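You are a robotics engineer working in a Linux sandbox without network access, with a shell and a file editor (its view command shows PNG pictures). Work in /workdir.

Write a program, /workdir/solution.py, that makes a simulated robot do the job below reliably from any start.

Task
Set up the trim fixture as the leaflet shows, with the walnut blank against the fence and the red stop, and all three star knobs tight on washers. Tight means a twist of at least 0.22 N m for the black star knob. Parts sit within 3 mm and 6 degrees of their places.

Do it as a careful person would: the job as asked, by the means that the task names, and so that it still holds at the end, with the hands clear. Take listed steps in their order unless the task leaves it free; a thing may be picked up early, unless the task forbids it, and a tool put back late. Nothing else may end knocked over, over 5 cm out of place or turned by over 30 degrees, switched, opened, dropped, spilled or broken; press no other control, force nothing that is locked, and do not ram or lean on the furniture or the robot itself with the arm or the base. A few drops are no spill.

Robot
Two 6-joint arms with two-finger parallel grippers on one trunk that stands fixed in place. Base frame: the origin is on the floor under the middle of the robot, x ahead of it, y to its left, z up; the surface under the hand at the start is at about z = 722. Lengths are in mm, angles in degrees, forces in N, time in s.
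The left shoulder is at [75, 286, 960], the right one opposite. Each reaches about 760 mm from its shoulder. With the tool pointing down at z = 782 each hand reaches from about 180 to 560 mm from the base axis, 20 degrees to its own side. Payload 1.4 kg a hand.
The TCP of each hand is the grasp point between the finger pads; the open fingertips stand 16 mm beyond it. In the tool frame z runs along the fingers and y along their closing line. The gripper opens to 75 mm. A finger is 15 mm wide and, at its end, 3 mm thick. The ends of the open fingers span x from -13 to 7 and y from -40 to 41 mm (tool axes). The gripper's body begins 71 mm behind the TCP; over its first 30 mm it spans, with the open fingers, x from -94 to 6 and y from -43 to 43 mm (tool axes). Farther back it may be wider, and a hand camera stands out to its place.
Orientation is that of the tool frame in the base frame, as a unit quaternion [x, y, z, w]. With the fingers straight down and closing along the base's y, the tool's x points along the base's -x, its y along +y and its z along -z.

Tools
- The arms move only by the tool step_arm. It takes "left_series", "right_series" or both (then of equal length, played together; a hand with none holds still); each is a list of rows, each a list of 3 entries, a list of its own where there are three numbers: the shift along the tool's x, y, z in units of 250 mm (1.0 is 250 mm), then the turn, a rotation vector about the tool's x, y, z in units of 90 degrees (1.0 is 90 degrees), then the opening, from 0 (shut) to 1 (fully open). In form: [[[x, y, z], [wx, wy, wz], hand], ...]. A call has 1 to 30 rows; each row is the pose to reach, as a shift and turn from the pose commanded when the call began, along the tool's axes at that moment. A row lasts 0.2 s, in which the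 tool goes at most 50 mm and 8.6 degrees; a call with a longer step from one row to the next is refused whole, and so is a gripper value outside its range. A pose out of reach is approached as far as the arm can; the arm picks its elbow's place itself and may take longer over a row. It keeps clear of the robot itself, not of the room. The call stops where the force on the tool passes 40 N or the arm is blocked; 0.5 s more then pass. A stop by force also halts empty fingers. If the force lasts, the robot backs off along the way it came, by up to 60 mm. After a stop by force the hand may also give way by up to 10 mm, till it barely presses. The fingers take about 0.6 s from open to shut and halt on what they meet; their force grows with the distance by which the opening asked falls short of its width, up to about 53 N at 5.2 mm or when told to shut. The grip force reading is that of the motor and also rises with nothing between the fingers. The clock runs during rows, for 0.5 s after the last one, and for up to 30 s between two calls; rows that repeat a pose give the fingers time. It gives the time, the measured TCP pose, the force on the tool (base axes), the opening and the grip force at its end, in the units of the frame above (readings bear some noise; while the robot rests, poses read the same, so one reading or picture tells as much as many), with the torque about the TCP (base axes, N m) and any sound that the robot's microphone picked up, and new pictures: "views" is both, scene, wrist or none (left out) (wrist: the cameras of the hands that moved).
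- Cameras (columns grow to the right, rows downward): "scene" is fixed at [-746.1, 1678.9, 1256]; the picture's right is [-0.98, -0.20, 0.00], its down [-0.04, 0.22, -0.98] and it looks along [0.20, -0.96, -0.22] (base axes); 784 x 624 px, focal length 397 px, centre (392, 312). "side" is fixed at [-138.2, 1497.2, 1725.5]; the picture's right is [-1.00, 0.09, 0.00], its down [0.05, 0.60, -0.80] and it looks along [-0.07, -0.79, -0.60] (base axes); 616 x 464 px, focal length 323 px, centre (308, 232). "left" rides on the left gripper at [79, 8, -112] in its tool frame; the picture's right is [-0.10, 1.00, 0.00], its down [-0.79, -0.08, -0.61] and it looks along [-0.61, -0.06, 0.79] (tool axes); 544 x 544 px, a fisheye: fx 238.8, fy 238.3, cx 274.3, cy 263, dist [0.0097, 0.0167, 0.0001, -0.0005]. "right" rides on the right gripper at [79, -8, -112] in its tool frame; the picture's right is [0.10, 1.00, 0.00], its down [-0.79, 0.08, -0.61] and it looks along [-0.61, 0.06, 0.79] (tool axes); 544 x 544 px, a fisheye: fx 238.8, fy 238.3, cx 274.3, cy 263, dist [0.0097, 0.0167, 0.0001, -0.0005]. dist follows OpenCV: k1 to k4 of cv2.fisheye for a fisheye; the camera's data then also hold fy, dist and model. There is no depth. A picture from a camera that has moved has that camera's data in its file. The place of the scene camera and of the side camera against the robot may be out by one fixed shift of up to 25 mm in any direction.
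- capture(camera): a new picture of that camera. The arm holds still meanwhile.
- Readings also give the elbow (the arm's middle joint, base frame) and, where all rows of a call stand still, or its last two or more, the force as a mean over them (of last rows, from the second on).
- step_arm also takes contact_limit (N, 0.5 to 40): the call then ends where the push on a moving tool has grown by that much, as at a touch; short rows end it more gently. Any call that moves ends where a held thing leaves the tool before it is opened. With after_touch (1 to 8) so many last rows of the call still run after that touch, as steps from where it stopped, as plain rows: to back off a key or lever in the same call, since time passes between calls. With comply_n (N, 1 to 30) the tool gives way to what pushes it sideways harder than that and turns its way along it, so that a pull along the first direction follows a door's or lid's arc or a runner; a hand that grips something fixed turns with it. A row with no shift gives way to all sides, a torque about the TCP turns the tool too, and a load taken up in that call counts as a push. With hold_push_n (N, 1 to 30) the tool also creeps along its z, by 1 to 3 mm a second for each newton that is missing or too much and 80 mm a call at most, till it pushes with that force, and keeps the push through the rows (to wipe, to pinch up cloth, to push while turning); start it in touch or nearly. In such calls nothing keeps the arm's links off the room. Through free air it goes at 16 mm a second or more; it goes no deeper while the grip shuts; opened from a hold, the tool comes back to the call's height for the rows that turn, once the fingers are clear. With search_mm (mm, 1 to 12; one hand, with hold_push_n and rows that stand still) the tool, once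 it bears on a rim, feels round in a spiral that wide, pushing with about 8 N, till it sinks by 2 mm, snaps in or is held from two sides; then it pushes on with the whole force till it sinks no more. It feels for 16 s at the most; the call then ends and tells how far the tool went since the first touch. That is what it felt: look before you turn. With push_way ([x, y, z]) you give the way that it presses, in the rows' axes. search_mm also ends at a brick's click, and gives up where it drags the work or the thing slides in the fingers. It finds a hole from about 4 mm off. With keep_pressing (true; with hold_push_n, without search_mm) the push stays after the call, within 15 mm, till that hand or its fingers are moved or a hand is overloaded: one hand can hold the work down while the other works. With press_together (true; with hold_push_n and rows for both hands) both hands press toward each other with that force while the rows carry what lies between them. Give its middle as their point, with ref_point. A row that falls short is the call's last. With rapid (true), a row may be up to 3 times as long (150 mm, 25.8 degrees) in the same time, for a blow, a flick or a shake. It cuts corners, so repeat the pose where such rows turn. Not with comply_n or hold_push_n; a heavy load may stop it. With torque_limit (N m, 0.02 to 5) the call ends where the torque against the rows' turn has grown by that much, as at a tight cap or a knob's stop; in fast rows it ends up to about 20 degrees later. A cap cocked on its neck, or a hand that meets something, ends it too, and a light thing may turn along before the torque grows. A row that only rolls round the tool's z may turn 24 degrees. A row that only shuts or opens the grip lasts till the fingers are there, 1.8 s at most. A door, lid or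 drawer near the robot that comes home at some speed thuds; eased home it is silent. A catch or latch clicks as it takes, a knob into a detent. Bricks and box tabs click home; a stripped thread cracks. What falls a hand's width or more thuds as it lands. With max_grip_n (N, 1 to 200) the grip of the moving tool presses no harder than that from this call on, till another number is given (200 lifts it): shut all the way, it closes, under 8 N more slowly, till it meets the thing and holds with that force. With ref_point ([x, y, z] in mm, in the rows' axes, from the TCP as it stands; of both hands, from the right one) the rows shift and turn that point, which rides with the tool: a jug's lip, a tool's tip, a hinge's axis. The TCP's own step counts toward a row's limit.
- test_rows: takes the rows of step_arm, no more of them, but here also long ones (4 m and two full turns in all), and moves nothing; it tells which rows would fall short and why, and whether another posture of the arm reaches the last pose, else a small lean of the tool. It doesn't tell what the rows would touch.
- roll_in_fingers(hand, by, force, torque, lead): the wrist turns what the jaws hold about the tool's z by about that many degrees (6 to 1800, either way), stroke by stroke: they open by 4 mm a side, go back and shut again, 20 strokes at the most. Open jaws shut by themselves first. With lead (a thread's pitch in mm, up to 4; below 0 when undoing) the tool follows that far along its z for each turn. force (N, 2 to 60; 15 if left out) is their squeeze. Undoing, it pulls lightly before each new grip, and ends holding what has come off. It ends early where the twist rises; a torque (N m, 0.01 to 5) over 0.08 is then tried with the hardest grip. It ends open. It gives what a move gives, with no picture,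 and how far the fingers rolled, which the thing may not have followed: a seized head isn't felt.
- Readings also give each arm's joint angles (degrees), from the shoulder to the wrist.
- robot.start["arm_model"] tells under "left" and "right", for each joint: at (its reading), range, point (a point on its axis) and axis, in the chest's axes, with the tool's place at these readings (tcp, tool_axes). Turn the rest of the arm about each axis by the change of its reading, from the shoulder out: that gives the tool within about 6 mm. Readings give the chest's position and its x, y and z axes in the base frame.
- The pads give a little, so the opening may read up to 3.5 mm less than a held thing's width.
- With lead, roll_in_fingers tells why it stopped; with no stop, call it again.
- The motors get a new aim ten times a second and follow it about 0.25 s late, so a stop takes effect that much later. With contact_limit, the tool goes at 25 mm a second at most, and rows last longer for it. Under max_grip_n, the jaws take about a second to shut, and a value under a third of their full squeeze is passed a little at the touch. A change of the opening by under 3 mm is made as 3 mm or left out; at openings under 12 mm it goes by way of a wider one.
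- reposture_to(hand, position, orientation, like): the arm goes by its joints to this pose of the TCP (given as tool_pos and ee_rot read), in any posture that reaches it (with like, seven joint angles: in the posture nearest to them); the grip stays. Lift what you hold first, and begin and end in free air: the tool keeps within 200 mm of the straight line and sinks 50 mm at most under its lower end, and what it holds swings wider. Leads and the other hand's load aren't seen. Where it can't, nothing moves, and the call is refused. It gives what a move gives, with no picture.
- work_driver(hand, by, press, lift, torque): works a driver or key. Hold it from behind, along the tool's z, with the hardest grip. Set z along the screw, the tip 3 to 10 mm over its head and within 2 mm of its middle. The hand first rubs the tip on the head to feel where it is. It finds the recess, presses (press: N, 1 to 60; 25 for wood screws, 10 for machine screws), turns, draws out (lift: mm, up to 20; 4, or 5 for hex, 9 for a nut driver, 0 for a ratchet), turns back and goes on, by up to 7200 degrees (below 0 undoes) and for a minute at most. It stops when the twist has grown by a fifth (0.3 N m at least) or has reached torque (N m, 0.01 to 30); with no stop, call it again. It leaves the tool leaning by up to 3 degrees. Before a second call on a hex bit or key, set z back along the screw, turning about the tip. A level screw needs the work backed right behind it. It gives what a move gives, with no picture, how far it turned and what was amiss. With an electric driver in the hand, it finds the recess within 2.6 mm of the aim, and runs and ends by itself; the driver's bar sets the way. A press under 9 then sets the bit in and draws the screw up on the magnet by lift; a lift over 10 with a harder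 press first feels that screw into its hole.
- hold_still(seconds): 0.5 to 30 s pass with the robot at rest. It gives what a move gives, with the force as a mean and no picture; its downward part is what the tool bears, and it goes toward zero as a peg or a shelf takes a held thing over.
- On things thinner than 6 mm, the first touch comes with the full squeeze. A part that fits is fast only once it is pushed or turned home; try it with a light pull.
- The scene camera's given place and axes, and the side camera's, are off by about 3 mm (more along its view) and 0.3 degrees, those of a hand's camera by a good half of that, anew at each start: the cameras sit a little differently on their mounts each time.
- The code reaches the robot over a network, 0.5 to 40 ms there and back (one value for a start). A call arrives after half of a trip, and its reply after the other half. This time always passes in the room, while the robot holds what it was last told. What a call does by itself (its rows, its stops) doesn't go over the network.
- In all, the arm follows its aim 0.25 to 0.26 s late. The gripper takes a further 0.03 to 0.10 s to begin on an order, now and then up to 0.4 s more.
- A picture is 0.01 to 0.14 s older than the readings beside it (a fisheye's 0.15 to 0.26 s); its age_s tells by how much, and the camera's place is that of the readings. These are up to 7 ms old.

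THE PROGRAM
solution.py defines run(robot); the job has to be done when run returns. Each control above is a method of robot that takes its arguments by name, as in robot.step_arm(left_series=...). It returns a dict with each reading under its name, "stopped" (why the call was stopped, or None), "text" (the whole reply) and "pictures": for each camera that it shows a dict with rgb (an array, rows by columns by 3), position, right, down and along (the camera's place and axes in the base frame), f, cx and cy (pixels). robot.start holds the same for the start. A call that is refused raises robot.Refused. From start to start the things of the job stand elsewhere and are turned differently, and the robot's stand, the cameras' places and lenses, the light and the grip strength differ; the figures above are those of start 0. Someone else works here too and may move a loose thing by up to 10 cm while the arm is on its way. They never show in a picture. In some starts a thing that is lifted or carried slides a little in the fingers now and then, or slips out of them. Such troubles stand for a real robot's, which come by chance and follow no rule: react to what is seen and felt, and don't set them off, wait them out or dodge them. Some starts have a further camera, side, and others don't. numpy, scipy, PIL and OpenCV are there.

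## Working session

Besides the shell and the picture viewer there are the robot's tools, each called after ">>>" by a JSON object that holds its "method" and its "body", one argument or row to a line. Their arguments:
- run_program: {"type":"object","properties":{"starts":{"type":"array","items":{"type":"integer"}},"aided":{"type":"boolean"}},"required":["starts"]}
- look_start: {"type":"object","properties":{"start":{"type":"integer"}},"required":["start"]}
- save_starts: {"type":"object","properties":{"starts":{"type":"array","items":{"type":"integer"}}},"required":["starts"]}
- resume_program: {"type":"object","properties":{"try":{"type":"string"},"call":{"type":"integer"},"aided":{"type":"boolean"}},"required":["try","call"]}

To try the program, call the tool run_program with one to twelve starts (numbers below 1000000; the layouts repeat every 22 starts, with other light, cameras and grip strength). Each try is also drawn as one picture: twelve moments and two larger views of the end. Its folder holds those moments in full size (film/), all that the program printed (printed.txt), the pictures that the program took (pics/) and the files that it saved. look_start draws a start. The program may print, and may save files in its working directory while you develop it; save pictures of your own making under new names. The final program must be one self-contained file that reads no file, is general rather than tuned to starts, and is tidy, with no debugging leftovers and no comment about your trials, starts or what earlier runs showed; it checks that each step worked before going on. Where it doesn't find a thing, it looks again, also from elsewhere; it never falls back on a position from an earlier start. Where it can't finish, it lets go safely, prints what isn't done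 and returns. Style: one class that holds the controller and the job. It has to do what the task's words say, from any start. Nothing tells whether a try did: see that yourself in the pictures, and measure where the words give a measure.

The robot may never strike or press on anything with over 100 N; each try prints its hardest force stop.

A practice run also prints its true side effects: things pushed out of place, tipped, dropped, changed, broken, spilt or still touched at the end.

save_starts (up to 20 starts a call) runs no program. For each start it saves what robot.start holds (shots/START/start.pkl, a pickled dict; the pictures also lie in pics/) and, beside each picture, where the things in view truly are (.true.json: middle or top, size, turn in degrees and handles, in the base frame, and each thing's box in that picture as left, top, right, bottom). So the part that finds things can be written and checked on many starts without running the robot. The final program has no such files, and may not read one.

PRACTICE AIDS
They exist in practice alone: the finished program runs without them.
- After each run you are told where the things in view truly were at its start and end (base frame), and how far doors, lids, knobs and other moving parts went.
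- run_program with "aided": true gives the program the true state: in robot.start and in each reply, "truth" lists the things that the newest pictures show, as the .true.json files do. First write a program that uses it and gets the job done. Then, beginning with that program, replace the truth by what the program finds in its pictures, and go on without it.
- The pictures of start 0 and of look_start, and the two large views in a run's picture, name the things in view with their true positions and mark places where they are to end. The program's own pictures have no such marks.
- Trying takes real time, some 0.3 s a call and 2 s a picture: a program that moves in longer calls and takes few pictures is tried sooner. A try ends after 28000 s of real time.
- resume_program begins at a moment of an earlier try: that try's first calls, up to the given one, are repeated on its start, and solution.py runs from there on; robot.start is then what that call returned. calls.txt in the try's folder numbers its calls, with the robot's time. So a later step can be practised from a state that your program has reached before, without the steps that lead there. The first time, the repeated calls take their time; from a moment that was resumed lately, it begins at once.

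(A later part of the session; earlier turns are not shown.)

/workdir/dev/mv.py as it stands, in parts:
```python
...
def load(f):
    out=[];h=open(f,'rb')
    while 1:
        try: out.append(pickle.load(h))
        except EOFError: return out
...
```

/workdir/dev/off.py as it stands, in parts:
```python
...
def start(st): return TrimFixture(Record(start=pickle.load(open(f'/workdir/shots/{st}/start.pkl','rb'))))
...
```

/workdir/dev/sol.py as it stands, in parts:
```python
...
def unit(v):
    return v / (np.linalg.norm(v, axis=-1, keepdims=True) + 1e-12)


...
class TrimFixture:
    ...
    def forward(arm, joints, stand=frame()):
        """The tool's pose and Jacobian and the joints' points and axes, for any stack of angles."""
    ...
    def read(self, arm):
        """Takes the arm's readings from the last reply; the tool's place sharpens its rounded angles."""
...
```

```bash
cd /workdir && cat dev/harness.py dev/e7.py dev/lg.sh dev/t33.py dev/mv.py; ls runs/023_start259; cat runs/023_start259/log.txt | cut -c1-260 | tail -40; tail -8 runs/023_start259/calls.txt | cut -c1-250
```

```text
import pickle, time, json, glob, os, traceback
np.set_printoptions(suppress=True,linewidth=220,precision=1)
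NAMES={'brass dowel pin':'pin','beech fence bar':'fence','red stop block':'stop','walnut edging blank':'blank','yellow featherboard':'featherboard','thick steel washer':'washer','black star knob':'knob'}
class Proxy:
    def __init__(s,r): s._r=r; s.n=0; s.start=r.start; s.Refused=r.Refused; s.truth={}
    def __getattr__(s,k):
        f=getattr(s._r,k)
        def g(**kw):
            s.n+=1; r=f(**kw)
            if isinstance(r,dict) and r.get('truth'): s.truth=r['truth']
            return r
        return g
def _y0(st): return {5:40,13:40,7:90,15:90,9:190,19:190,6:240,17:240}.get(st%22,140)
class Dev(TrimFixture):
    def __init__(s,robot,ckpt=None):
        s.st=int(os.path.basename(os.getcwd()).split('start')[1].split('_')[0]) if 'start' in os.getcwd() else -1
        s.f=open('log.txt','w',buffering=1); s.vf=open('views.pkl','wb'); s.mf=open('moves.pkl','wb'); s.t0=time.time(); s.nv=0
        if ckpt:
            d=pickle.load(open(ckpt,'rb')); s.__dict__.update(d['state']); s.robot=Proxy(robot); s.robot.n=d['n']; s.reply=robot.start; s.hand_clouds={}
            for t in s.fixed+s.parts: t.shape=SHAPES[t.kind]
        else: super().__init__(Proxy(robot))
    def note(s,*w):
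        if w[0]=='MISHAP' and not isinstance(w[1],Mishap): print(traceback.format_exc(),file=s.f)
        print('%d'%s.robot.n,*[np.round(x,2) if isinstance(x,(float,np.floating)) else x for x in w],file=s.f)
    def mark(s,name):
        st={k:v for k,v in s.__dict__.items() if k not in('robot','f','vf','mf','reply','hand_clouds','t0','nv')}
        pickle.dump(dict(state=st,n=s.robot.n),open('ck_%s.pkl'%name,'wb')); s.note('== CKPT',name,'t=%.0f real=%.0f cpu=%.0f'%(s.reply['time'],time.time()-s.t0,time.process_time()))
    def locate(s,view):
        before=view.pose; fit=super().locate(view); view.n=s.nv; s.nv+=1
        s.note('  view',view.n,view.arm.name[0],'%d/%d'%(fit.merit,fit.count) if fit else None,between(before,view.pose))
        a=view.arm
        pickle.dump(dict(n=view.n,call=s.robot.n,arm=a.name,png=cv2.imencode('.png',s.reply['pictures'][a.name]['rgb'])[1],pose=view.pose,before=before,tool=s.tool(a),joints=a.joints,width=a.width,free=np.packbits(view.free),lens=view.lens,focal=view.focal,centre=view.centre,parts=[(t.kind,(view.pose@a.grasp if a.held is t else t.pose),t.placed,a.held is t) for t in s.parts],truth=s.robot.truth),s.vf); s.vf.flush()
        return fit
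    def refine(s,part,views,doubt):
        before=part.pose; fit=super().refine(part,views,doubt)
        s.note('  refine',part.kind,'%d/%d'%(fit.merit,fit.count) if fit else None,between(before,part.pose),'at',part.pose[:3,3]); return fit
    def play(s,arm,rows,**o):
        q0=arm.joints; super().play(arm,rows,**o)
        pickle.dump((_sys._getframe(1).f_code.co_name,arm.name,q0,np.array(rows),arm.joints,arm.held.kind if arm.held else None,arm.force),s.mf); s.mf.flush()
    def true_parts(s):
        th={}
        for f in glob.glob(f'/workdir/shots/{s.st%22}/pics/*.true.json'):
            for t in json.load(open(f))['things']:
                if t['name'] in NAMES: th[(t['name'],tuple(t['centre']))]=t
        s.parts=[s.new_thing(NAMES[t['name']],frame(np.array(t['centre'])-(545,_y0(s.st),722)+(0,0,.5*('washer' in t['name'])),turn(t['yaw']*Z)@turn((t['tilt'] if t['tilt']>20 else 0)*X))) for t in th.values()]
    def told(s,tag=''):
        a=[a for a in s.arms if a.held]
        s.note(tag,*[(x.held.pose[:3,3],between(frame(),x.held.pose)[3:].round(1).tolist() if 0 else x.held.pose[:3,2]*57.3,'F',x.force,'w',x.width) for x in a],[l for l in s.reply['text'].split('\n') if 'sound' in l or 'hear' in l])
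def tk(c,near,kind='knob'):
    """truth nearest to a place (world)"""
    T=c.robot.truth
    if not T: return None
    L=T if isinstance(T,list) else [t for v in T.values() for t in (v['things'] if isinstance(v,dict) else v)]
    L=[t for t in L if NAMES.get(t['name'])==kind]
    if not L: return None
    o=np.array([545,_y0(c.st),722]); t=min(L,key=lambda t:np.linalg.norm(t['centre']-o-near))
    return 'TRUE',(t['centre']-o).tolist(),t['yaw'],t['tilt'],{k:v for k,v in t.items() if k not in('name','centre','size','yaw','tilt','box','foot_top_z')}
def sounds(c): return [l for l in c.reply['text'].split('\n') if 'sound' in l or 'hear' in l or 'click' in l or 'crack' in l]

def _misfit(s,part,seat,views):
    r=TrimFixture.misfit(s,part,seat,views); s.note('   seat-truth',len(views),part.pose[:3,3],tk(s,seat[:3,3],part.kind)); return r
Dev.misfit=_misfit
def _confirm(s,part,view):
    try: TrimFixture.confirm(s,part,view)
    finally: s.note('   hover-truth',part.pose[:3,3],tk(s,part.pose[:3,3],part.kind))
Dev.confirm=_confirm
def run(robot):
    c=Dev(robot); c.survey(); c.mark('s')
    part=c.fetch('stop',SEATS['stop'][0]); way=c.way_to_drag(part)
    c.note('DRAG', way.arm.name, way.cost, way.path[0][:3, 3], way.path[-1][:3, 3], way.path[0][:3, 2])
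    arm,start,end=way.arm,way.path[0],way.path[-1]
    arm.opening=0.0
    c.go_over(arm,start,30); c.confirm(part,c.look(arm)); c.reach_down(arm,raised(start,1),2); c.look(arm); c.note('down',between(start,c.tool(arm)),arm.force,tk(c,part.pose[:3,3],'stop'))
    push=8*(0.4*unit((end-start)[:3,3])-Z)
    first=c.inverse(arm,start,arm.joints)[0]
    rows=np.array([first]*4+c.rows_along(arm,[first,*c.line(arm,end,start)],4))
    states=c.state(arm,rows)
    rows+=c.torques(states,carry(states.pose,(0,0,16)),push)/STIFFNESS*np.minimum(1,np.arange(1,len(rows)+1)/4)[:,None]
    for a,b in((0,1),(1,2),(2,4),(4,10),(10,16),(16,22)):
        c.play(arm,rows[a:b]); c.look(arm); c.note('rows',b,between(start,c.tool(arm)),arm.force,tk(c,part.pose[:3,3],'stop'))
        robot.capture(camera='scene')
    c.play(arm,[arm.joints]*2); c.rise(arm,80)
    q=arm.joints
    far=c.forward(arm,q).pose.copy(); far[2,3]+=100
    c.send(arm,[far]); 
    for k in range(3):
        c.send(arm,[frame((40,15,0))@arm.aim]); c.note(c.reply['text'][:500].replace('\n',' | '),arm.joints,between(arm.aim,c.forward(arm,arm.joints).pose))
    c.send(arm,[frame((-40,-15,0))@arm.aim]);c.send(arm,[frame((-40,-15,0))@arm.aim]);c.send(arm,[far,far]); c.note(list(c.reply),between(arm.aim,c.forward(arm,arm.joints).pose))
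#!/bin/bash
# lg.sh run from to width : compact log
awk -v a=${2:-0} -v b=${3:-99999} '$1+0>=a && $1+0<=b' /workdir/runs/$1/log.txt | grep -v " view \| refine \|File\|^    \| sunk " | awk '/ line /{n++; last=$0; next} {if(n){print last; n=0} print}' | sed "s/  */ /g; s/\[ /[/g; s/np.float64//g; s/'TRUE', //; s/\.0,/,/g; s/\.0\]/]/g; s/, {})/)/" | cut -c1-${4:-130}
from off import *
import sys
class U(pickle.Unpickler):
    def find_class(s,m,n):
        return super().find_class(m,n)
def ck(run,n):
    c=start(0); d=pickle.load(open(f'/workdir/runs/{run}/ck_{n}.pkl','rb')); c.__dict__.update(d['state'])
    for t in c.fixed+c.parts: t.shape=SHAPES[t.kind]
    return c
if __name__=='__main__':
  for f in sorted(glob.glob('/workdir/runs/02[12]*/ck_2.pkl')):
    run=f.split('/')[-2]; c=ck(run,2); st=int(run.split('start')[1])
    L=[l.split() for l in open(f'/workdir/runs/{run}/log.txt') if 'PLAN fence' in l][0]
    print(run,st%22,*[(c.base(a)+(545,y0(st),722))[:2].round() for a in c.arms],'yaw %.1f'%np.degrees(np.arctan2(c.stand(c.arms[0])[1,0],c.stand(c.arms[0])[0,0])),c.arms[0].hidden[OFFSET],L[3:])
  a=c.arms[0]; print(a.limits); a.hidden*=0
  for j4 in (13,20,24,28,32,38,45,55):
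    q=np.array([0,60,j4,60,90,0.]); 
    P=c.forward(a,np.array([[0,j2,j4,60,90,0] for j2 in np.arange(40,100,.5)])).points[:,4]; i=np.abs(P[:,2]-722-235).argmin(); print(j4,(P[i]-a.points[0]).round(),end=' ')
import pickle,sys,numpy as np
np.set_printoptions(suppress=True,linewidth=220,precision=2)
def load(f):
    out=[];h=open(f,'rb')
    while 1:
        try: out.append(pickle.load(h))
        except EOFError: return out
if __name__=='__main__':
    M=load(sys.argv[1]+'/moves.pkl'); a,b=int(sys.argv[2]),int(sys.argv[3])
    for i,(n,arm,q0,rows,q1,held,F) in list(enumerate(M))[a:b]:
        if n in('look',) and np.abs(q1-q0).max()<.05: print(i,n); continue
        print(i,n,arm[0],len(rows),'want',rows[-1]-q0,'got',q1-q0, ('kick',rows[1]-q0) if n=='pulse' else q1.round(0))
calls.txt
ck_s.pkl
film
film.png
log.txt
moves.pkl
pics
printed.txt
solution.py
views.pkl
26   refine pin 26/53 [ 0.2 -0.1 -2.4 -0.2 -0.9 -0. ] at [ -84.8 -323.1   34.6]
26   refine pin 20/51 [-0.3  0.9 -0.1 -0.1 -0.1  0. ] at [ -85.3 -366.1   36.9]
26   refine pin 25/51 [ 0.4 -0.4 -0.7 -3.6 -2.7 -0. ] at [ -84.6 -367.4   36.3]
26   refine pin 1/57 [ 7.9 -2.   0.   0.   0.1  0. ] at [20.6 98.1 42. ]
26   refine pin 1/61 [ 5.5 -1.   0.8  1.1  4.9  0. ] at [18.2 99.1 42.8]
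26   refine pin 0/77 [ 0.1 -0.3 -0.   0.   0.   0. ] at [  12.8 -100.4   42. ]
26   refine pin 0/77 [ 0.1 -0.4 -0.4  1.   0.1 -0. ] at [  12.8 -100.5   41.6]
26   refine washer 60/96 [-0.9 -0.7 -0.1  0.   0.1 -0. ] at [ -84.9 -262.2   21.4]
26   refine washer 16/56 [ 1.3  1.4  0.   0.   0.  -0. ] at [-99.2 266.4  13.5]
26   refine washer 9/93 [ 1.4 -0.3  0.  -0.   0.  -0. ] at [-49.6 -14.3  30.4]
26   refine washer 33/75 [-9.3  0.6 -0.   0.  -0.  -0. ] at [  25.2 -262.4   21.5]
26   refine washer 60/96 [ 0.1 -0.2 -0.1  0.   0.1 -0. ] at [ -84.9 -262.2   21.4]
26   refine washer 37/85 [ 0.1 -0.5 -0.  -0.   0.   0. ] at [ -29.9 -262.5   21.5]
26   refine washer 33/75 [ 0.1 -0.4  0.   0.  -0.  -0. ] at [  25.1 -262.4   21.5]
26 survey [('fe', np.float64(0.54)), ('st', np.float64(0.62)), ('fe', np.float64(0.57)), ('bl', np.float64(0.6)), ('kn', np.float64(0.48)), ('kn', np.float64(0.43)), ('kn', np.float64(0.41)), ('pi', np.float64(0.35)), ('pi', np.float64(0.31)), ('wa', np.float6
26 == CKPT s t=49 real=58 cpu=22
28   view 10 r 54/115 [ 0.9  0.1  0.8  0.2 -0.3  0.1]
30   view 11 r 139/278 [-0.4 -1.1  1.6 -0.1  0.1 -0.1]
30   refine stop 119/190 [ 5.6  2.5  0.2 -0.1 -0.3 -2.1] at [ 144.1 -271.7   20. ]
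30   refine stop 119/190 [ 5.6  2.5  0.2 -0.3 -0.4 -2.1] at [ 144.1 -271.7   20. ]
30   refine stop 112/192 [ 5.6  2.5  0.2 -0.1 -0.3 -2. ] at [ 144.1 -271.7   20. ]
30   refine stop 112/192 [ 5.6  2.5  0.2 -0.3 -0.4 -2.1] at [ 144.1 -271.7   20. ]
30   refine stop 26/123 [-8.9 -4.2 -0.  -0.2 -0.   5.4] at [ 165.6 -263.4    7.8]
30   refine stop 25/119 [-3.9 -1.5 -2.9 -2.9 -1.2  4. ] at [ 170.7 -260.7    4.9]
30   refine stop 28/122 [-4.9 -9.3 -0.2 -0.1  0.2  8.6] at [ 169.6 -268.5    7.6]
30   refine stop 23/110 [ 0.5  0.8 -2.5 -5.9  3.4  2.8] at [ 175.  -258.4    5.3]
30   refine stop 3/46 [-6.3 -2.7 -0.1  0.   0.1  1.6] at [  63.3 -366.9   19.7]
30   refine stop 3/52 [-0.8 -0.9 -0.   0.1  0.  -1. ] at [  68.8 -365.1   19.8]
30 fetch stop [ 144.3 -271.5   25. ] [(np.float64(0.6), [144.1, -271.7, 20.0])]
30 DRAG right 4.64 [ 133.7 -278.7   43.8] [  36.7 -318.9   43.8] [ 0.6  0.5 -0.6]
32   view 12 r 149/277 [-1.2  0.8  0.9 -0.2  0.1  0. ]
32   refine stop 65/108 [-0.4 -1.   0.3  0.2 -0.2 -0.4] at [ 143.8 -272.7   20.3]
32 hover stop 0.55
32    hover-truth [ 143.8 -272.7   20.3] ('TRUE', [143.0, -271.0, 20.0], 118.0, 0, {})
36   view 13 r 110/243 [ 0.6 -1.  -0.5  0.  -0.2 -0. ]
36 down [ 1.1 -1.8  1.  -0.  -0.6 -0.5] [ 1.9  1.8 -0.5] ('TRUE', [143.0, -271.0, 20.0], 118.0, 0, {})
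38   view 14 r 112/244 [ 0.9 -0.5  1.  -0.1 -0.1 -0. ]
38 rows 1 [ 0.1 -1.9 -0.2 -0.1 -0.2 -0.4] [0.  0.1 1.9] ('TRUE', [143.0, -271.0, 20.0], 118.0, 0, {})
40   view 15 r 115/245 [ 0.7 -0.4  0.9  0.  -0.1 -0. ]
40 rows 2 [-0.1 -2.3 -0.2 -0.2 -0.1 -0.4] [-0.1 -0.9  5. ] ('TRUE', [143.0, -271.0, 20.0], 118.0, 0, {})
38 86.7 s step_arm
39 86.8 s capture
40 87.5 s step_arm
41 88.2 s step_arm
42 88.3 s capture
43 89.8 s step_arm
44 90.6 s reposture_to
45 91.6 s hold_still
```

```bash
cd /workdir && cat runs/023_start259/printed.txt | tail -20 | cut -c1-400; ls runs/023_start259/pics runs/023_start259/film; cat dev/lv.py; python3 dev/mv.py runs/023_start259 14 30
```

```text
Traceback (most recent call last):
  File "solution.py", line 1795, in run
    c.play(arm,rows[a:b]); c.look(arm); c.note('rows',b,between(start,c.tool(arm)),arm.force,tk(c,part.pose[:3,3],'stop'))
    ~~~~~~^^^^^^^^^^^^^^^
  File "solution.py", line 1753, in play
    q0=arm.joints; super().play(arm,rows,**o)
                   ~~~~~~~~~~~~^^^^^^^^^^^^^^
  File "solution.py", line 393, in play
    self.send(arm, aims[first:first + 30], **options)
    ~~~~~~~~~^^^^^^^^^^^^^^^^^^^^^^^^^^^^^^^^^^^^^^^^
  File "solution.py", line 406, in send
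    raise Mishap(f'the {arm.name} arm was stopped: {reason}')
<run_path>.Mishap: the right arm was stopped: stopped in row 2 (right hand): the arm was blocked (hand on something outside); the commanded pose is now the measured one
runs/023_start259/film:
00_0s.png
01_7s.png
02_14s.png
03_22s.png
04_29s.png
05_37s.png
06_71s.png
07_79s.png
08_84s.png
09_87s.png
10_88s.png
11_92s.png

runs/023_start259/pics:
000_left.json
000_left.png
000_right.json
000_right.png
000_scene.json
000_scene.png
000_side.json
000_side.png
008_left.json
008_left.png
011_left.json
011_left.png
013_left.json
013_left.png
016_left.json
016_left.png
018_left.json
018_left.png
022_right.json
022_right.png
025_right.json
025_right.png
027_right.json
027_right.png
030_right.json
030_right.png
032_right.json
032_right.png
035_right.json
035_right.png
037_right.json
037_right.png
040_right.json
040_right.png
045_right.json
045_right.png
047_right.json
047_right.png
048_scene.json
048_scene.png
050_right.json
050_right.png
051_scene.json
051_scene.png
from off import *
from mv import load
import sys
def getviews(run):
    out={}
    for d in load(run+'/views.pkl'):
        im=cv2.imdecode(d['png'],1)
        v=Record(**d); v.raw=im; v.image=cv2.GaussianBlur(im.astype(np.float32),(0,0),0.6); v.free=np.unpackbits(d['free'])[:im.shape[0]*im.shape[1]].reshape(im.shape[:2])>0; v.tints={}
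        out[v.n]=v
    return out
def things_of(v): return [Record(kind=k,shape=SHAPES[k],pose=p,placed=pl,held=h) for k,p,pl,h in v.parts]
def grid(ims,cols):
    while len(ims)%cols: ims.append(ims[0]*0)
    return np.vstack([np.hstack(ims[i:i+cols]) for i in range(0,len(ims),cols)])
if __name__=='__main__':
    # lv.py run views... [size=..] [at=x,y,z] [ov=0/1]
    o=dict(a.split('=') for a in sys.argv[2:] if '=' in a); ns=[int(a) for a in sys.argv[2:] if '=' not in a]
    V=getviews('/workdir/runs/'+sys.argv[1]); c=start(0); ims=[]
    for n in ns:
        v=V[n if n>=0 else max(V)+1+n]; T=things_of(v); held=[t for t in T if t.held]
        if 'size' in o:
            at=eval(o['at']) if 'at' in o else (held[0].pose[:3,3] if held else v.tool[:3,3])
            for ov in ([0,1] if o.get('ov','2')=='2' else [int(o['ov'])]):
                im=crop(c,v,at,float(o['size']),int(o.get('px',300)),(T+c.fixed)*ov)
                cv2.putText(im,'#%d'%v.n,(3,26),0,0.42,(255,0,0)); ims.append(im)
        else:
            im=overlay(c,v,(T+c.fixed)*int(o.get('ov',1)),int(o.get('s',1))); cv2.putText(im,'#%d'%v.n,(3,16),0,0.5,(255,0,0)); ims.append(im)
    save(ims,min(len(ims),int(o.get('cols',4 if 'size' in o else 2))))
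14 follow r 10 want [  5.13   2.18   8.36 -15.56  13.42 -16.22] got [  5.56   1.55   9.51 -15.67  13.6  -16.4 ] [ 23.  67.  56.   6.  78. -43.]
15 pulse r 4 want [-0.36  0.36  0.   -1.47  0.    0.36] got [-0.33  0.1  -0.1  -1.3   0.08  0.6 ] ('kick', array([-1.07,  2.2 ,  0.  , -2.85,  0.  ,  1.36]))
16 follow r 9 want [-0.09  3.83 -1.03 -2.   -0.42 -0.35] got [-0.02  3.41 -0.16 -1.97 -0.5  -0.6 ] [ 23.  70.  55.   3.  77. -43.]
17 pulse r 4 want [ 0.    0.25  0.   -1.16  0.34  0.3 ] got [ 0.04  0.24 -0.02 -1.13  0.79  0.4 ] ('kick', array([ 0.  ,  2.21,  0.  , -2.63,  1.49,  1.16]))
18 run r 1 want [ 0.06  1.46 -0.23  4.02 -0.51  0.22] got [ 0.05  0.05  0.09  0.3  -0.09 -0.  ] [ 23.  71.  55.   2.  78. -42.]
19 run r 1 want [ 0.04  2.45  0.41  6.57 -0.29  0.43] got [ 0.03  0.05 -0.01  0.21 -0.01  0.  ] [ 23.  71.  56.   2.  78. -42.]
```

```bash
cd /workdir/dev && python3 lv.py 023_start259 12 13 14 15 ov=0 cols=2 && python3 - <<'E'
import cv2,numpy as np,json
a=cv2.imread('/workdir/runs/023_start259/pics/051_scene.png'); print(a.shape)
d=json.load(open('/workdir/runs/023_start259/pics/051_scene.json')); print(d)
p=np.array([690,-31,760])-d['position']; z=p@d['along']; u=d['cx']+d['f']*(p@d['right'])/z; v=d['cy']+d['f']*(p@d['down'])/z; print(u,v)
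u,v=int(u),int(v)
cv2.imwrite('/tmp/b.png',cv2.resize(a[max(0,v-90):v+60,max(0,u-100):u+100],None,fx=5,fy=5,interpolation=cv2.INTER_CUBIC))
E
```

```text
(624, 784, 3)
{'position': [-515.2, 1846.5, 1251.0], 'right': [-0.9972, -0.075, 0.0], 'down': [-0.0178, 0.2372, -0.9713], 'along': [0.0729, -0.9686, -0.2378], 'f': 426.9, 'cx': 392.0, 'cy': 312.0, 'age_s': 0.097}
168.11992150340177 314.13384864563074
```

View /tmp/a.png

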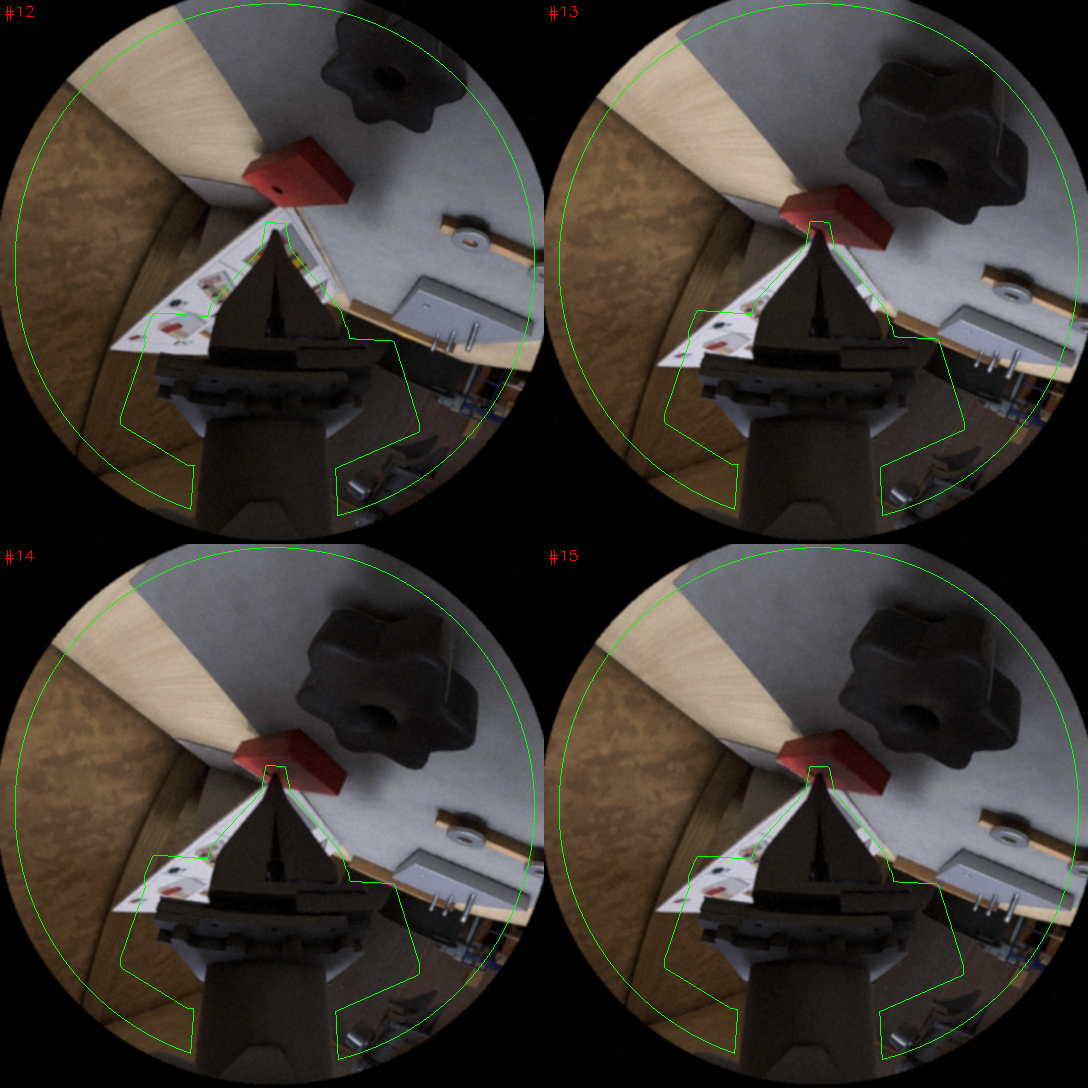

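View /tmp/b.png

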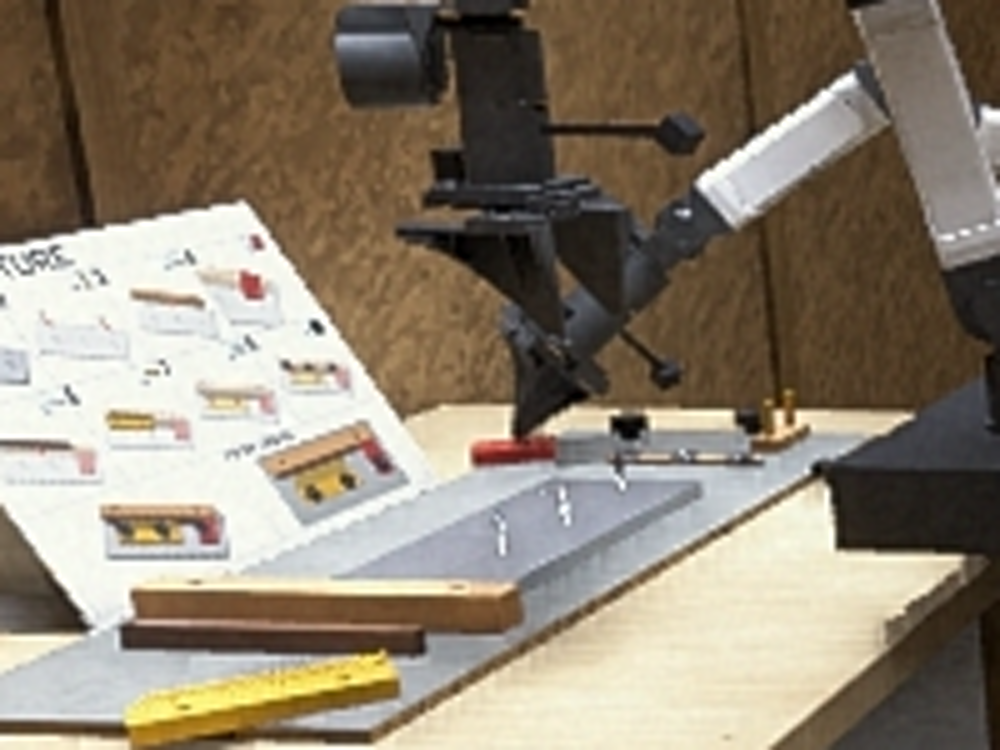

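```bash
cd /workdir && dev/lg.sh 022_start259 26 330 200 | head -70; cat runs/022_start259/printed.txt | cut -c1-250 | head
```

```text
26 survey [('fe', (0.54)), ('st', (0.61)), ('fe', (0.57)), ('bl', (0.6)), ('kn', (0.49)), ('kn', (0.43)), ('kn', (0.4)), ('pi', (0.34)), ('pi', (0.31)), ('wa', (0.62)), ('wa', (0.39)), ('wa', (0.37))]
30 fetch stop [144.1 -271.5 25. ] [((0.61), [144.1, -271.7, 20])]
30 PLAN stop
30 DRAG right 4.63 [133.7 -278.7 43.8] [36.7 -318.9 43.8] [0.6 0.5 -0.6]
32 hover stop 0.54
32 hover-truth [144. -272.7 20.2] ([143, -271, 20], 118, 0)
38 MISHAP the right arm was stopped: stopped in row 26 (right hand): the force on the tool passed its limit at 40 N (the readings are from after the stop); the commanded pose is now the measured one
44 fetch stop [144. -272.7 25. ] [((0.63), [144.2, -271.6, 19.8])]
44 PLAN stop
44 DRAG right 4.65 [133.8 -278.7 43.6] [36.8 -318.8 43.6] [0.6 0.5 -0.6]
46 hover stop 0.52
46 hover-truth [143.9 -272.7 20.1] ([143, -271, 20], 118, 0)
53 pressed [-19.8 -5.7 -17.3 -1.5 4.8 0.2] [2.4 1.3 6.6]
59 fetch stop [46.9 -312.9 25. ] [((0.57), [144.1, -271.5, 19.9])]
59 PLAN stop
59 DRAG right 4.66 [133.8 -278.6 43.7] [36.8 -318.8 43.7] [0.6 0.5 -0.6]
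61 hover stop 0.56
61 hover-truth [143.8 -271.1 20.1] ([143, -271, 20], 118, 0)
67 pressed [-19.1 -6.5 -17.6 -1.5 4.9 -0.3] [2.4 1.3 6.9]
73 fetch stop [46.8 -311.3 25. ] [((0.51), [144.4, -271.3, 19.8])]
73 PLAN stop
73 DRAG right 4.67 [134.1 -278.4 43.7] [37. -318.6 43.7] [0.6 0.5 -0.6]
75 hover stop 0.55
75 hover-truth [143.9 -271.5 20.1] ([143, -271, 20], 118, 0)
80 pressed [-18.9 -6.4 -17.4 -1.6 4.8 -0.2] [2.8 1.4 7.7]
86 fetch stop [46.9 -311.7 25. ] [((0.52), [144.3, -271.4, 19.9])]
86 PLAN stop
86 DRAG right 4.66 [133.9 -278.5 43.7] [36.9 -318.7 43.7] [0.6 0.5 -0.6]
88 hover stop 0.57
88 hover-truth [143.7 -271.7 20.1] ([143, -271, 20], 118, 0)
91 pressed [-20.2 -5.5 -17.3 -1.5 4.8 0.2] [1.5 1.4 7.8]
97 fetch stop [46.7 -311.9 25. ] [((0.52), [144.2, -271.4, 19.9])]
97 PLAN stop
97 MISHAP neither hand can take the stop
102 fetch stop [144.2 -271.4 25. ] [((0.63), [144, -271.9, 19.8])]
102 PLAN stop
102 DRAG right 4.66 [133.6 -278.9 43.6] [36.6 -319.1 43.6] [0.6 0.5 -0.6]
104 hover stop 0.53
104 hover-truth [143.8 -272.9 20.1] ([143, -272, 20], 118, 0)
110 MISHAP the right arm was stopped: stopped in row 27 (right hand): the force on the tool passed its limit at 40 N (the readings are from after the stop); the commanded pose is now the measured one
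116 fetch stop [143.8 -272.9 25. ] [((0.62), [144.2, -271.8, 19.8])]
116 PLAN stop
116 DRAG right 4.66 [133.7 -278.9 43.6] [36.7 -319. 43.6] [0.6 0.5 -0.6]
118 hover stop 0.5
118 hover-truth [143.7 -272.9 20.1] ([143, -272, 20], 118, 0)
125 MISHAP the right arm was stopped: stopped in row 27 (right hand): the force on the tool passed its limit at 40 N (the readings are from after the stop); the commanded pose is now the measured one
131 fetch stop [143.7 -272.9 25. ] [((0.59), [144.3, -271.8, 19.6])]
131 PLAN stop
131 DRAG right 4.67 [133.8 -278.9 43.4] [36.8 -319.1 43.4] [0.6 0.5 -0.6]
133 hover stop 0.47
133 hover-truth [143.7 -272.7 20. ] ([143, -272, 20], 118, 0)
137 pressed [-18.7 -5. -17.2 -1.7 4.9 0. ] [2.9 1.2 6.9]
143 fetch stop [46.7 -312.9 25. ] [((0.52), [144.2, -271.6, 19.9])]
143 PLAN stop
143 DRAG right 4.68 [133.8 -278.7 43.7] [36.8 -318.9 43.7] [0.6 0.5 -0.6]
145 hover stop 0.56
145 hover-truth [143.6 -272. 20.1] ([143, -272, 20], 118, 0)
149 pressed [-18.4 -7. -17.1 -1.7 4.7 -0.3] [3.1 1.8 6.9]
155 fetch stop [46.6 -312.2 25. ] [((0.52), [144.1, -271.6, 19.9])]
155 PLAN stop
155 DRAG right 4.67 [133.7 -278.7 43.7] [36.7 -318.9 43.7] [0.6 0.5 -0.6]
157 hover stop 0.55
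157 hover-truth [143.6 -272. 20.1] ([143, -272, 20], 118, 0)
161 pressed [-18.1 -6.5 -17.7 -1.6 4.7 -0.3] [1.6 0.9 6.7]
167 fetch stop [46.6 -312.2 25. ] [((0.5), [144.1, -271.7, 19.9])]
167 PLAN stop
167 DRAG right 4.67 [133.7 -278.7 43.8] [36.7 -318.9 43.8] [0.6 0.5 -0.6]
169 hover stop 0.55
169 hover-truth [143.5 -272. 20.2] ([143, -272, 20], 118, 0)
174 pressed [-18.6 -5.9 -17.7 -1.6 4.8 -0.1] [3.1 1.2 6.9]
Trying again, since the right arm was stopped: stopped in row 26 (right hand): the force on the tool passed its limit at 40 N (the readings are from after the stop); the commanded pose is now the measured one.
Trying again, since neither hand can take the stop.
Trying again, since the right arm was stopped: stopped in row 27 (right hand): the force on the tool passed its limit at 40 N (the readings are from after the stop); the commanded pose is now the measured one.
Trying again, since the right arm was stopped: stopped in row 27 (right hand): the force on the tool passed its limit at 40 N (the readings are from after the stop); the commanded pose is now the measured one.
Trying again, since neither hand can take the stop.
Trying again, since the right arm was stopped: stopped in row 27 (right hand): the force on the tool passed its limit at 40 N (the readings are from after the stop); the commanded pose is now the measured one.
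Trying again, since the right arm was stopped: stopped in row 27 (right hand): the force on the tool passed its limit at 40 N (the readings are from after the stop); the commanded pose is now the measured one.
Gave up, since it went wrong too often. Not done: pin, pin, fence, stop, blank, featherboard, washer, washer, washer, knob, knob, knob.
```

```bash
cd /workdir && grep -h "DRAG\|pressed" runs/02[012]*/log.txt | sed 's/  */ /g' | cut -c1-170 | head -70; grep -h "MISHAP" runs/02[012]*/log.txt | cut -d' ' -f2- | cut -c1-170 | sort | uniq -c | sort -rn
```

```text
283 pressed [-1.8 0.5 -1.3 0.2 0.5 -0. ] [ 3.4 -0.8 8.6]
294 pressed [-3.6 1.5 -3.3 0.3 0.6 -0.2] [-1.7 1.5 15.3]
305 DRAG left 2.97 [-7.2 -3. 76. ] [-47.4 94. 76. ] [ 0.2 -0.1 -1. ]
311 pressed [-24.4 -15.6 -25.7 -1.8 5.5 -1.5] [ 4. -8.4 -1.7]
317 DRAG left 1.63 [-9.7 20. 64.9] [-48.6 58.9 64.9] [ 0. 0. -1.]
321 pressed [ -1.7 4.8 -17.3 2.2 0.2 -0.2] [ 7.4 -4. 0.5]
327 DRAG left 0.49 [-18.3 23.5 55.6] [-41.2 78.9 55.6] [ 0. 0. -1.]
333 pressed [-4. 2.8 0.2 0.6 0.7 -0.1] [ 4.1 -3.1 7.5]
339 DRAG left 0.03 [-37.9 78.1 57. ] [-37.9 123.1 57. ] [ 0.1 0. -1. ]
344 pressed [-2.8 5.3 -0.5 0.7 0.4 0.3] [ 4.1 -2.9 7.5]
355 DRAG left 0.02 [-39.2 123.8 57. ] [-39.2 88.8 57. ] [ 0.1 0. -1. ]
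362 pressed [-0.8 0.9 -1.3 -0. 0.5 0.2] [-2.3 4.9 10. ]
368 DRAG left 0.02 [-38.7 95. 56.9] [-38.7 140. 56.9] [ 0.1 0. -1. ]
373 pressed [-3.3 3.2 -0.3 0.9 0.4 0.2] [ 3. -2.3 7. ]
379 DRAG left 0.02 [-39.6 138.5 57.1] [-39.6 98.5 57.1] [ 0.1 0. -1. ]
387 pressed [-1.1 3.3 -1.4 0.5 0.4 0.1] [-0.5 4.4 9.8]
393 DRAG left 0.02 [-39.2 105.6 57. ] [-39.2 210.6 57. ] [ 0.1 0. -1. ]
401 pressed [-6. 6.1 -7.2 1.3 1.3 0. ] [-3.5 -2.9 7. ]
412 DRAG left 2.01 [-48.5 212.2 47.1] [-48.5 127.2 47.1] [ 0. 0. -1.]
422 pressed [-0.3 2.7 7.8 -0.2 0.1 0.4] [-3.9 4.3 13.1]
428 DRAG left 0.02 [-39.8 133.3 57.1] [-39.8 103.3 57.1] [ 0.1 0. -1. ]
437 pressed [-2.2 0.8 -1.1 -0.5 0.5 0.1] [-3.4 2.7 9.1]
443 DRAG left 0.02 [-40.4 110.1 57. ] [-40.4 90.1 57. ] [ 0.1 0. -1. ]
450 pressed [-1.2 0.1 -1.4 -0.3 0.4 0.2] [-4.4 4.2 9.6]
456 DRAG left 0.02 [-39.6 95.6 56.9] [-39.6 140.6 56.9] [ 0.1 0. -1. ]
461 pressed [-1.3 3.9 -0.7 0.7 0.4 0.2] [ 2.9 -2.6 6.7]
472 DRAG left 0.02 [-39. 137.4 57.2] [-39. 117.4 57.2] [ 0.1 0. -1. ]
477 pressed [-1. 1.3 -1.6 -0.1 0.3 0.2] [-3.2 3.2 9.7]
483 DRAG left 0.02 [-39.1 125.6 57.1] [-39.1 95.6 57.1] [ 0.1 0. -1. ]
488 pressed [-2.3 -1.6 -1.5 -0.3 0.8 0.1] [-4.2 4.2 8.3]
494 DRAG left 0.02 [-39.4 97.4 57. ] [-39.4 142.4 57. ] [ 0.1 0. -1. ]
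500 pressed [-3.2 3.9 -0.8 0.9 0.3 0.2] [ 3.2 -2.9 6.5]
506 DRAG left 0.01 [-47.7 142.3 56.5] [-47.7 117.3 56.5] [ 0. 0. -1.]
511 pressed [-0.8 -1.5 -1.4 -1. 0.1 0.4] [-4.7 3.9 9. ]
522 DRAG left 0.02 [-48.7 121.6 56.5] [-48.7 226.6 56.5] [ 0. 0. -1.]
528 pressed [-5.5 9.9 -8.3 2. 1.1 -0.1] [-3.8 -2.4 4.8]
534 DRAG left 2.01 [-52.6 233.9 46.8] [-92.8 330.9 46.8] [ 0. 0. -1.]
541 pressed [-8.4 10.3 -7.7 2.4 1.5 0.1] [ 0.7 -0.4 2.8]
547 DRAG left 0.01 [-87.6 310.7 39.6] [-87.6 355.7 39.6] [ 0. 0. -1.]
553 pressed [-1.4 3. -1.6 0.5 -0.1 0.1] [-2.7 -5. 8.9]
559 DRAG left 0.03 [-84.2 360.5 40.6] [-101.5 402. 40.6] [ 0.1 0.1 -1. ]
565 pressed [-4.1 0.1 -2.2 -0.3 0.7 0. ] [-2.1 -5.1 8.9]
576 DRAG left 0.02 [-101.1 397. 40.7] [-146.1 397. 40.7] [ 0.1 0.1 -1. ]
583 pressed [-7.3 -5.3 -1.8 -1.1 1.2 0.2] [4.8 0.9 5.9]
589 DRAG left 0.0 [-153.8 387.7 40.2] [-108.8 387.7 40.2] [ 0. 0. -1.]
594 pressed [-1.8 1.9 -2.5 0.1 -0.2 0.3] [-7.8 -1.8 7.8]
600 DRAG left 0.0 [-119.2 385.8 40.3] [-151. 354. 40.3] [ 0. 0. -1.]
606 pressed [-3.9 -2.4 -1.5 -0.9 0.6 0.4] [3.7 3.6 7.3]
612 DRAG left 0.0 [-150.5 356.7 39.9] [-105.5 356.7 39.9] [ 0. 0. -1.]
618 pressed [ 3.4 0.1 -13.1 0.4 -1.1 0.3] [-4.8 -2.1 3.3]
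383 pressed [-1.2 0.6 -1.8 0.4 0. 0. ] [-3. 0.6 5.1]
395 pressed [-2.1 0.2 -4. 0.2 0.7 -0.2] [ 1.3 -0.6 14.1]
406 DRAG left 3.33 [-5.8 -1.3 74.7] [-42.7 14. 74.7] [ 0.2 -0.1 -1. ]
411 pressed [-41.9 14.5 -28.8 3.1 9.9 0.1] [ 3. -2. -0.1]
417 DRAG left 0.33 [-15. 22.4 64.3] [-46.9 54.2 64.3] [ 0. 0. -1.]
422 pressed [-23.3 6.1 -18.6 0.7 5.8 0.6] [ 4. -1.8 1.9]
428 DRAG left 0.19 [-18.6 22.1 53.1] [-37.8 68.2 53.1] [ 0.1 -0.2 -1. ]
437 pressed [-1.9 -1. 3. 0.2 0.5 -0.2] [ 4. -4.4 8.4]
443 DRAG left 0.01 [-40.6 64.2 52.8] [-40.6 139.2 52.8] [ 0. 0. -1.]
452 pressed [-0.2 3.2 2.8 0.9 0. -0.2] [ 2.5 -2.9 7.4]
463 DRAG left 0.03 [-38.2 131.4 53.5] [-38.2 26.4 53.5] [ 0.1 -0. -1. ]
473 pressed [ 0.8 -0.9 1.2 0. -0.2 0.2] [-3.6 4.8 9.9]
479 DRAG left 0.03 [-35. 38. 56.8] [-35. 143. 56.8] [ 0.1 -0. -1. ]
489 pressed [-4.1 2.6 -0.7 0.2 1. 0.1] [ 2.5 -2.3 5.6]
495 DRAG left 0.03 [-38.6 125.2 56.6] [-38.6 25.2 56.6] [ 0.1 -0. -1. ]
500 pressed [-1.5 -1.2 -1.4 -0.1 0.2 -0. ] [-2.4 4.7 7.8]
506 DRAG left 0.03 [-42.7 45.2 54. ] [-42.7 150.2 54. ] [ 0. 0. -1.]
512 pressed [-0.7 2.6 1.6 1.1 -0.2 -0.2] [ 2.9 -3.3 8.8]
523 DRAG left 0.09 [-44. 140.2 53.3] [-24. 140.2 53.3] [ 0. 0. -1.]
533 pressed [ 1.9 -0.5 1.1 -0.1 -0.5 -0.1] [-7. 0.9 8.2]
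     12 MISHAP the pin is no longer where it was
     12 MISHAP neither hand can take the blank
      7 MISHAP the stop is no longer where it was
      4 MISHAP the right arm was stopped: stopped in row 27 (right hand): the force on the tool passed its limit at 40 N (the readings are from after the stop); the commanded pos
      3 MISHAP the stop would not go on
      3 MISHAP the blank is not on its seat
      3 MISHAP no loose stop is to be seen
      2 MISHAP the left arm was stopped: stopped in row 9 (left hand): the held thing left the tool; the commanded pose is now the measured one
      2 MISHAP the knob is no longer where it was
      2 MISHAP the fence is not on its seat
      2 MISHAP row 5 steps farther than a row can; nothing moved
      2 MISHAP neither hand can take the stop
      1 MISHAP the washer is no longer where it was
      1 MISHAP the right arm was stopped: stopped in row 4 (right hand): the force on the tool passed its limit at 40 N (the readings are from after the stop); the commanded pose
      1 MISHAP the right arm was stopped: stopped in row 26 (right hand): the force on the tool passed its limit at 40 N (the readings are from after the stop); the commanded pos
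      1 MISHAP the pin would not go on
      1 MISHAP the pin is not on its seat
      1 MISHAP the left arm was stopped: stopped in row 9 (left hand): the force on the tool passed its limit at 46 N (the readings are from after the stop) (hand on the robot's 
      1 MISHAP the left arm was stopped: stopped in row 8 (left hand): the held thing left the tool; the commanded pose is now the measured one
      1 MISHAP the left arm was stopped: stopped in row 7 (left hand): the held thing left the tool; the commanded pose is now the measured one
      1 MISHAP the left arm was stopped: stopped in row 6 (left hand): the held thing left the tool; the commanded pose is now the measured one
      1 MISHAP the left arm was stopped: stopped in row 4 (left hand): the held thing left the tool; the commanded pose is now the measured one
      1 MISHAP the blank is no longer where it was
      1 MISHAP row 6 steps farther than a row can; nothing moved
```

```bash
cd /workdir/dev && export OMP_NUM_THREADS=1 OPENBLAS_NUM_THREADS=1 && cat off.py | head -60; cat > t35.py <<'E'
from off import *
from mv import load
import re
c=start(0)
for f in sorted(glob.glob('/workdir/runs/02[12]*/log.txt')):
    run=f.split('/')[-2]; L=open(f).read().split('\n'); M=[m for m in load(f.replace('log.txt','moves.pkl')) if m[0]=='press' and len(m[3])>6]
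    k=0; out=[]
    num=lambda s:[float(x) for x in re.findall(r'-?\d+\.?\d*',s)]
    H=[]
    for i,l in enumerate(L):
        if ' pressed ' in l:
            m=M[k]; k+=1
            prev=[x for x in L[:i] if ' DRAG ' in x or ' SEAT ' in x][-1]
            if ' SEAT ' in prev: continue
            hov=[x for x in L[:i] if ' hover ' in x][-1].split()[2]; h=num([x for x in L[:i] if 'hover-truth' in x][-1].split('truth')[1])[:3]
            nx=next((x for x in L[i:] if ' fetch ' in x and 'float' in x),None)
            p=num(nx.split('float64')[1])[1:4] if nx else [0,0,0]
            d=num(prev.split('[',1)[1]); a=[a for a in c.arms if a.name==m[1]][0]; T=c.forward(a,m[2]).pose
            want=np.array(d[3:6])-d[:3]; got=np.array(p)-h
            out.append(f"{run} {hov} lean {np.degrees(np.arccos(-T[2,2])):.0f} ytilt {np.degrees(np.arcsin(T[2,1])):.0f} want {np.linalg.norm(want):.0f} got {got@unit(want):.0f}")
    print(*out[:3],sep='\n') if out else 0
E
python3 t35.py
```

```text
from sol import *
import pickle,json,glob,time
from vis import save
np.set_printoptions(suppress=True,linewidth=200,precision=1)
NAMES={'brass dowel pin':'pin','beech fence bar':'fence','red stop block':'stop','walnut edging blank':'blank','yellow featherboard':'featherboard','thick steel washer':'washer','black star knob':'knob'}
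def y0(st): return {5:40,13:40,7:90,15:90,9:190,19:190,6:240,17:240}.get(st%22,140)
def truths(st):
    th={}
    for f in glob.glob(f'/workdir/shots/{st%22}/pics/*.true.json'):
        for t in json.load(open(f))['things']:
            if t['name'] in NAMES: th[(t['name'],tuple(t['centre']))]=t
    return [Record(kind=NAMES[t['name']],shape=SHAPES[NAMES[t['name']]],tilt=t['tilt'],placed=False,pose=frame(np.array(t['centre'])-(545,y0(st),722),turn(t['yaw']*Z))) for t in th.values()]
def overlay(c,view,things,s=2,mask=True):
    im=cv2.resize(view.image.clip(0,255).astype(np.uint8),None,fx=s,fy=s,interpolation=cv2.INTER_CUBIC)
    eye=view.pose[:3,3]
    for t in things:
        P,W,k=c.edges(t,eye); ok=np.ones(len(P),bool)
        for o in things: ok&=~c.hidden_by(o,eye,P,-0.3)
        for p in (c.project(view,P[ok])+.5)*s-.5:
            if np.abs(p).max()<1e4: cv2.circle(im,tuple(np.round(p*16).astype(int)),8,(255,0,255),-1,cv2.LINE_AA,4)
    if mask:
        cs,_=cv2.findContours(cv2.resize(view.free.astype(np.uint8),None,fx=s,fy=s),cv2.RETR_LIST,cv2.CHAIN_APPROX_NONE); cv2.drawContours(im,cs,-1,(0,255,0),1)
    return im
def start(st): return TrimFixture(Record(start=pickle.load(open(f'/workdir/shots/{st}/start.pkl','rb'))))
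def crop(c,v,at,size,px=250,things=(),allthings=()):
    eye=v.pose[:3,3]; at=np.array(at,float); z=at-eye; D=np.linalg.norm(z); z/=D; x=unit(np.cross(z,Z)); y=np.cross(z,x)
    a=(np.arange(px)-px/2+.5)/px*size
    uv=c.project(v,at+a[None,:,None]*x+a[:,None,None]*y).astype(np.float32)
    im=cv2.remap(v.image.astype(np.float32),uv,None,cv2.INTER_LANCZOS4).clip(0,255).astype(np.uint8)
    for t in things:
        P,W,k=c.edges(t,eye); ok=np.ones(len(P),bool)
        for o in list(things)+list(allthings): ok&=~c.hidden_by(o,eye,P,-0.3)
        d=P[ok]-eye; d=d/(d@z)[:,None]*D
        for p in np.c_[d@x,d@y]/size*px+px/2-.5:
            if np.abs(p).max()<1e4: cv2.circle(im,tuple(np.round(p*16).astype(int)),12,(255,0,255) if t.kind!='stop' else (0,255,255),-1,cv2.LINE_AA,4)
    cv2.putText(im,'%d el%d'%(D,np.degrees(np.arcsin(-z[2]))),(3,12),0,0.42,(0,0,255))
    return im
def allviews():
    V=pickle.load(open('/workdir/dev/views.pkl','rb'))
    for st,v in V: v.image=v.image.astype(np.float32)
    return V
021_start220 blank lean 15 ytilt 0 want 105 got 3
021_start220 blank lean 1 ytilt 1 want 55 got 9
021_start220 blank lean 1 ytilt 1 want 60 got 61
021_start221 blank lean 18 ytilt -1 want 40 got 7
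021_start221 blank lean 2 ytilt 2 want 45 got 7
021_start221 blank lean 12 ytilt 1 want 50 got 43
021_start222 stop lean 44 ytilt -1 want 105 got 75
021_start222 stop lean 41 ytilt -1 want 85 got 117
021_start224 stop lean 44 ytilt -0 want 80 got 82
021_start224 featherboard lean 34 ytilt 0 want 105 got 90
021_start229 stop lean 52 ytilt -5 want 105 got 96
021_start229 pin lean 3 ytilt -2 want 25 got 11
021_start232 stop lean 43 ytilt -1 want 105 got 102
021_start237 stop lean 53 ytilt -1 want 105 got 12
021_start240 stop lean 42 ytilt -1 want 105 got 103
021_start240 blank lean 2 ytilt 2 want 55 got 52
021_start240 featherboard lean 27 ytilt -1 want 105 got 102
022_start244 stop lean 45 ytilt 19 want 105 got 104
022_start244 fence lean 14 ytilt -0 want 95 got 48
022_start247 featherboard lean 33 ytilt -2 want 105 got 100
022_start250 stop lean 46 ytilt -19 want 100 got 97
022_start251 stop lean 52 ytilt -3 want 105 got 102
022_start253 stop lean 47 ytilt 0 want 95 got 95
022_start254 stop lean 43 ytilt -0 want 105 got 104
022_start256 stop lean 34 ytilt -14 want 80 got 82
022_start256 fence lean 9 ytilt -0 want 75 got 21
022_start256 fence lean 9 ytilt 0 want 75 got 19
022_start259 stop lean 53 ytilt -26 want 105 got -1
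022_start259 stop lean 53 ytilt -26 want 105 got -0
022_start259 stop lean 53 ytilt -26 want 105 got -0
022_start260 knob lean 29 ytilt 0 want 105 got 14
```

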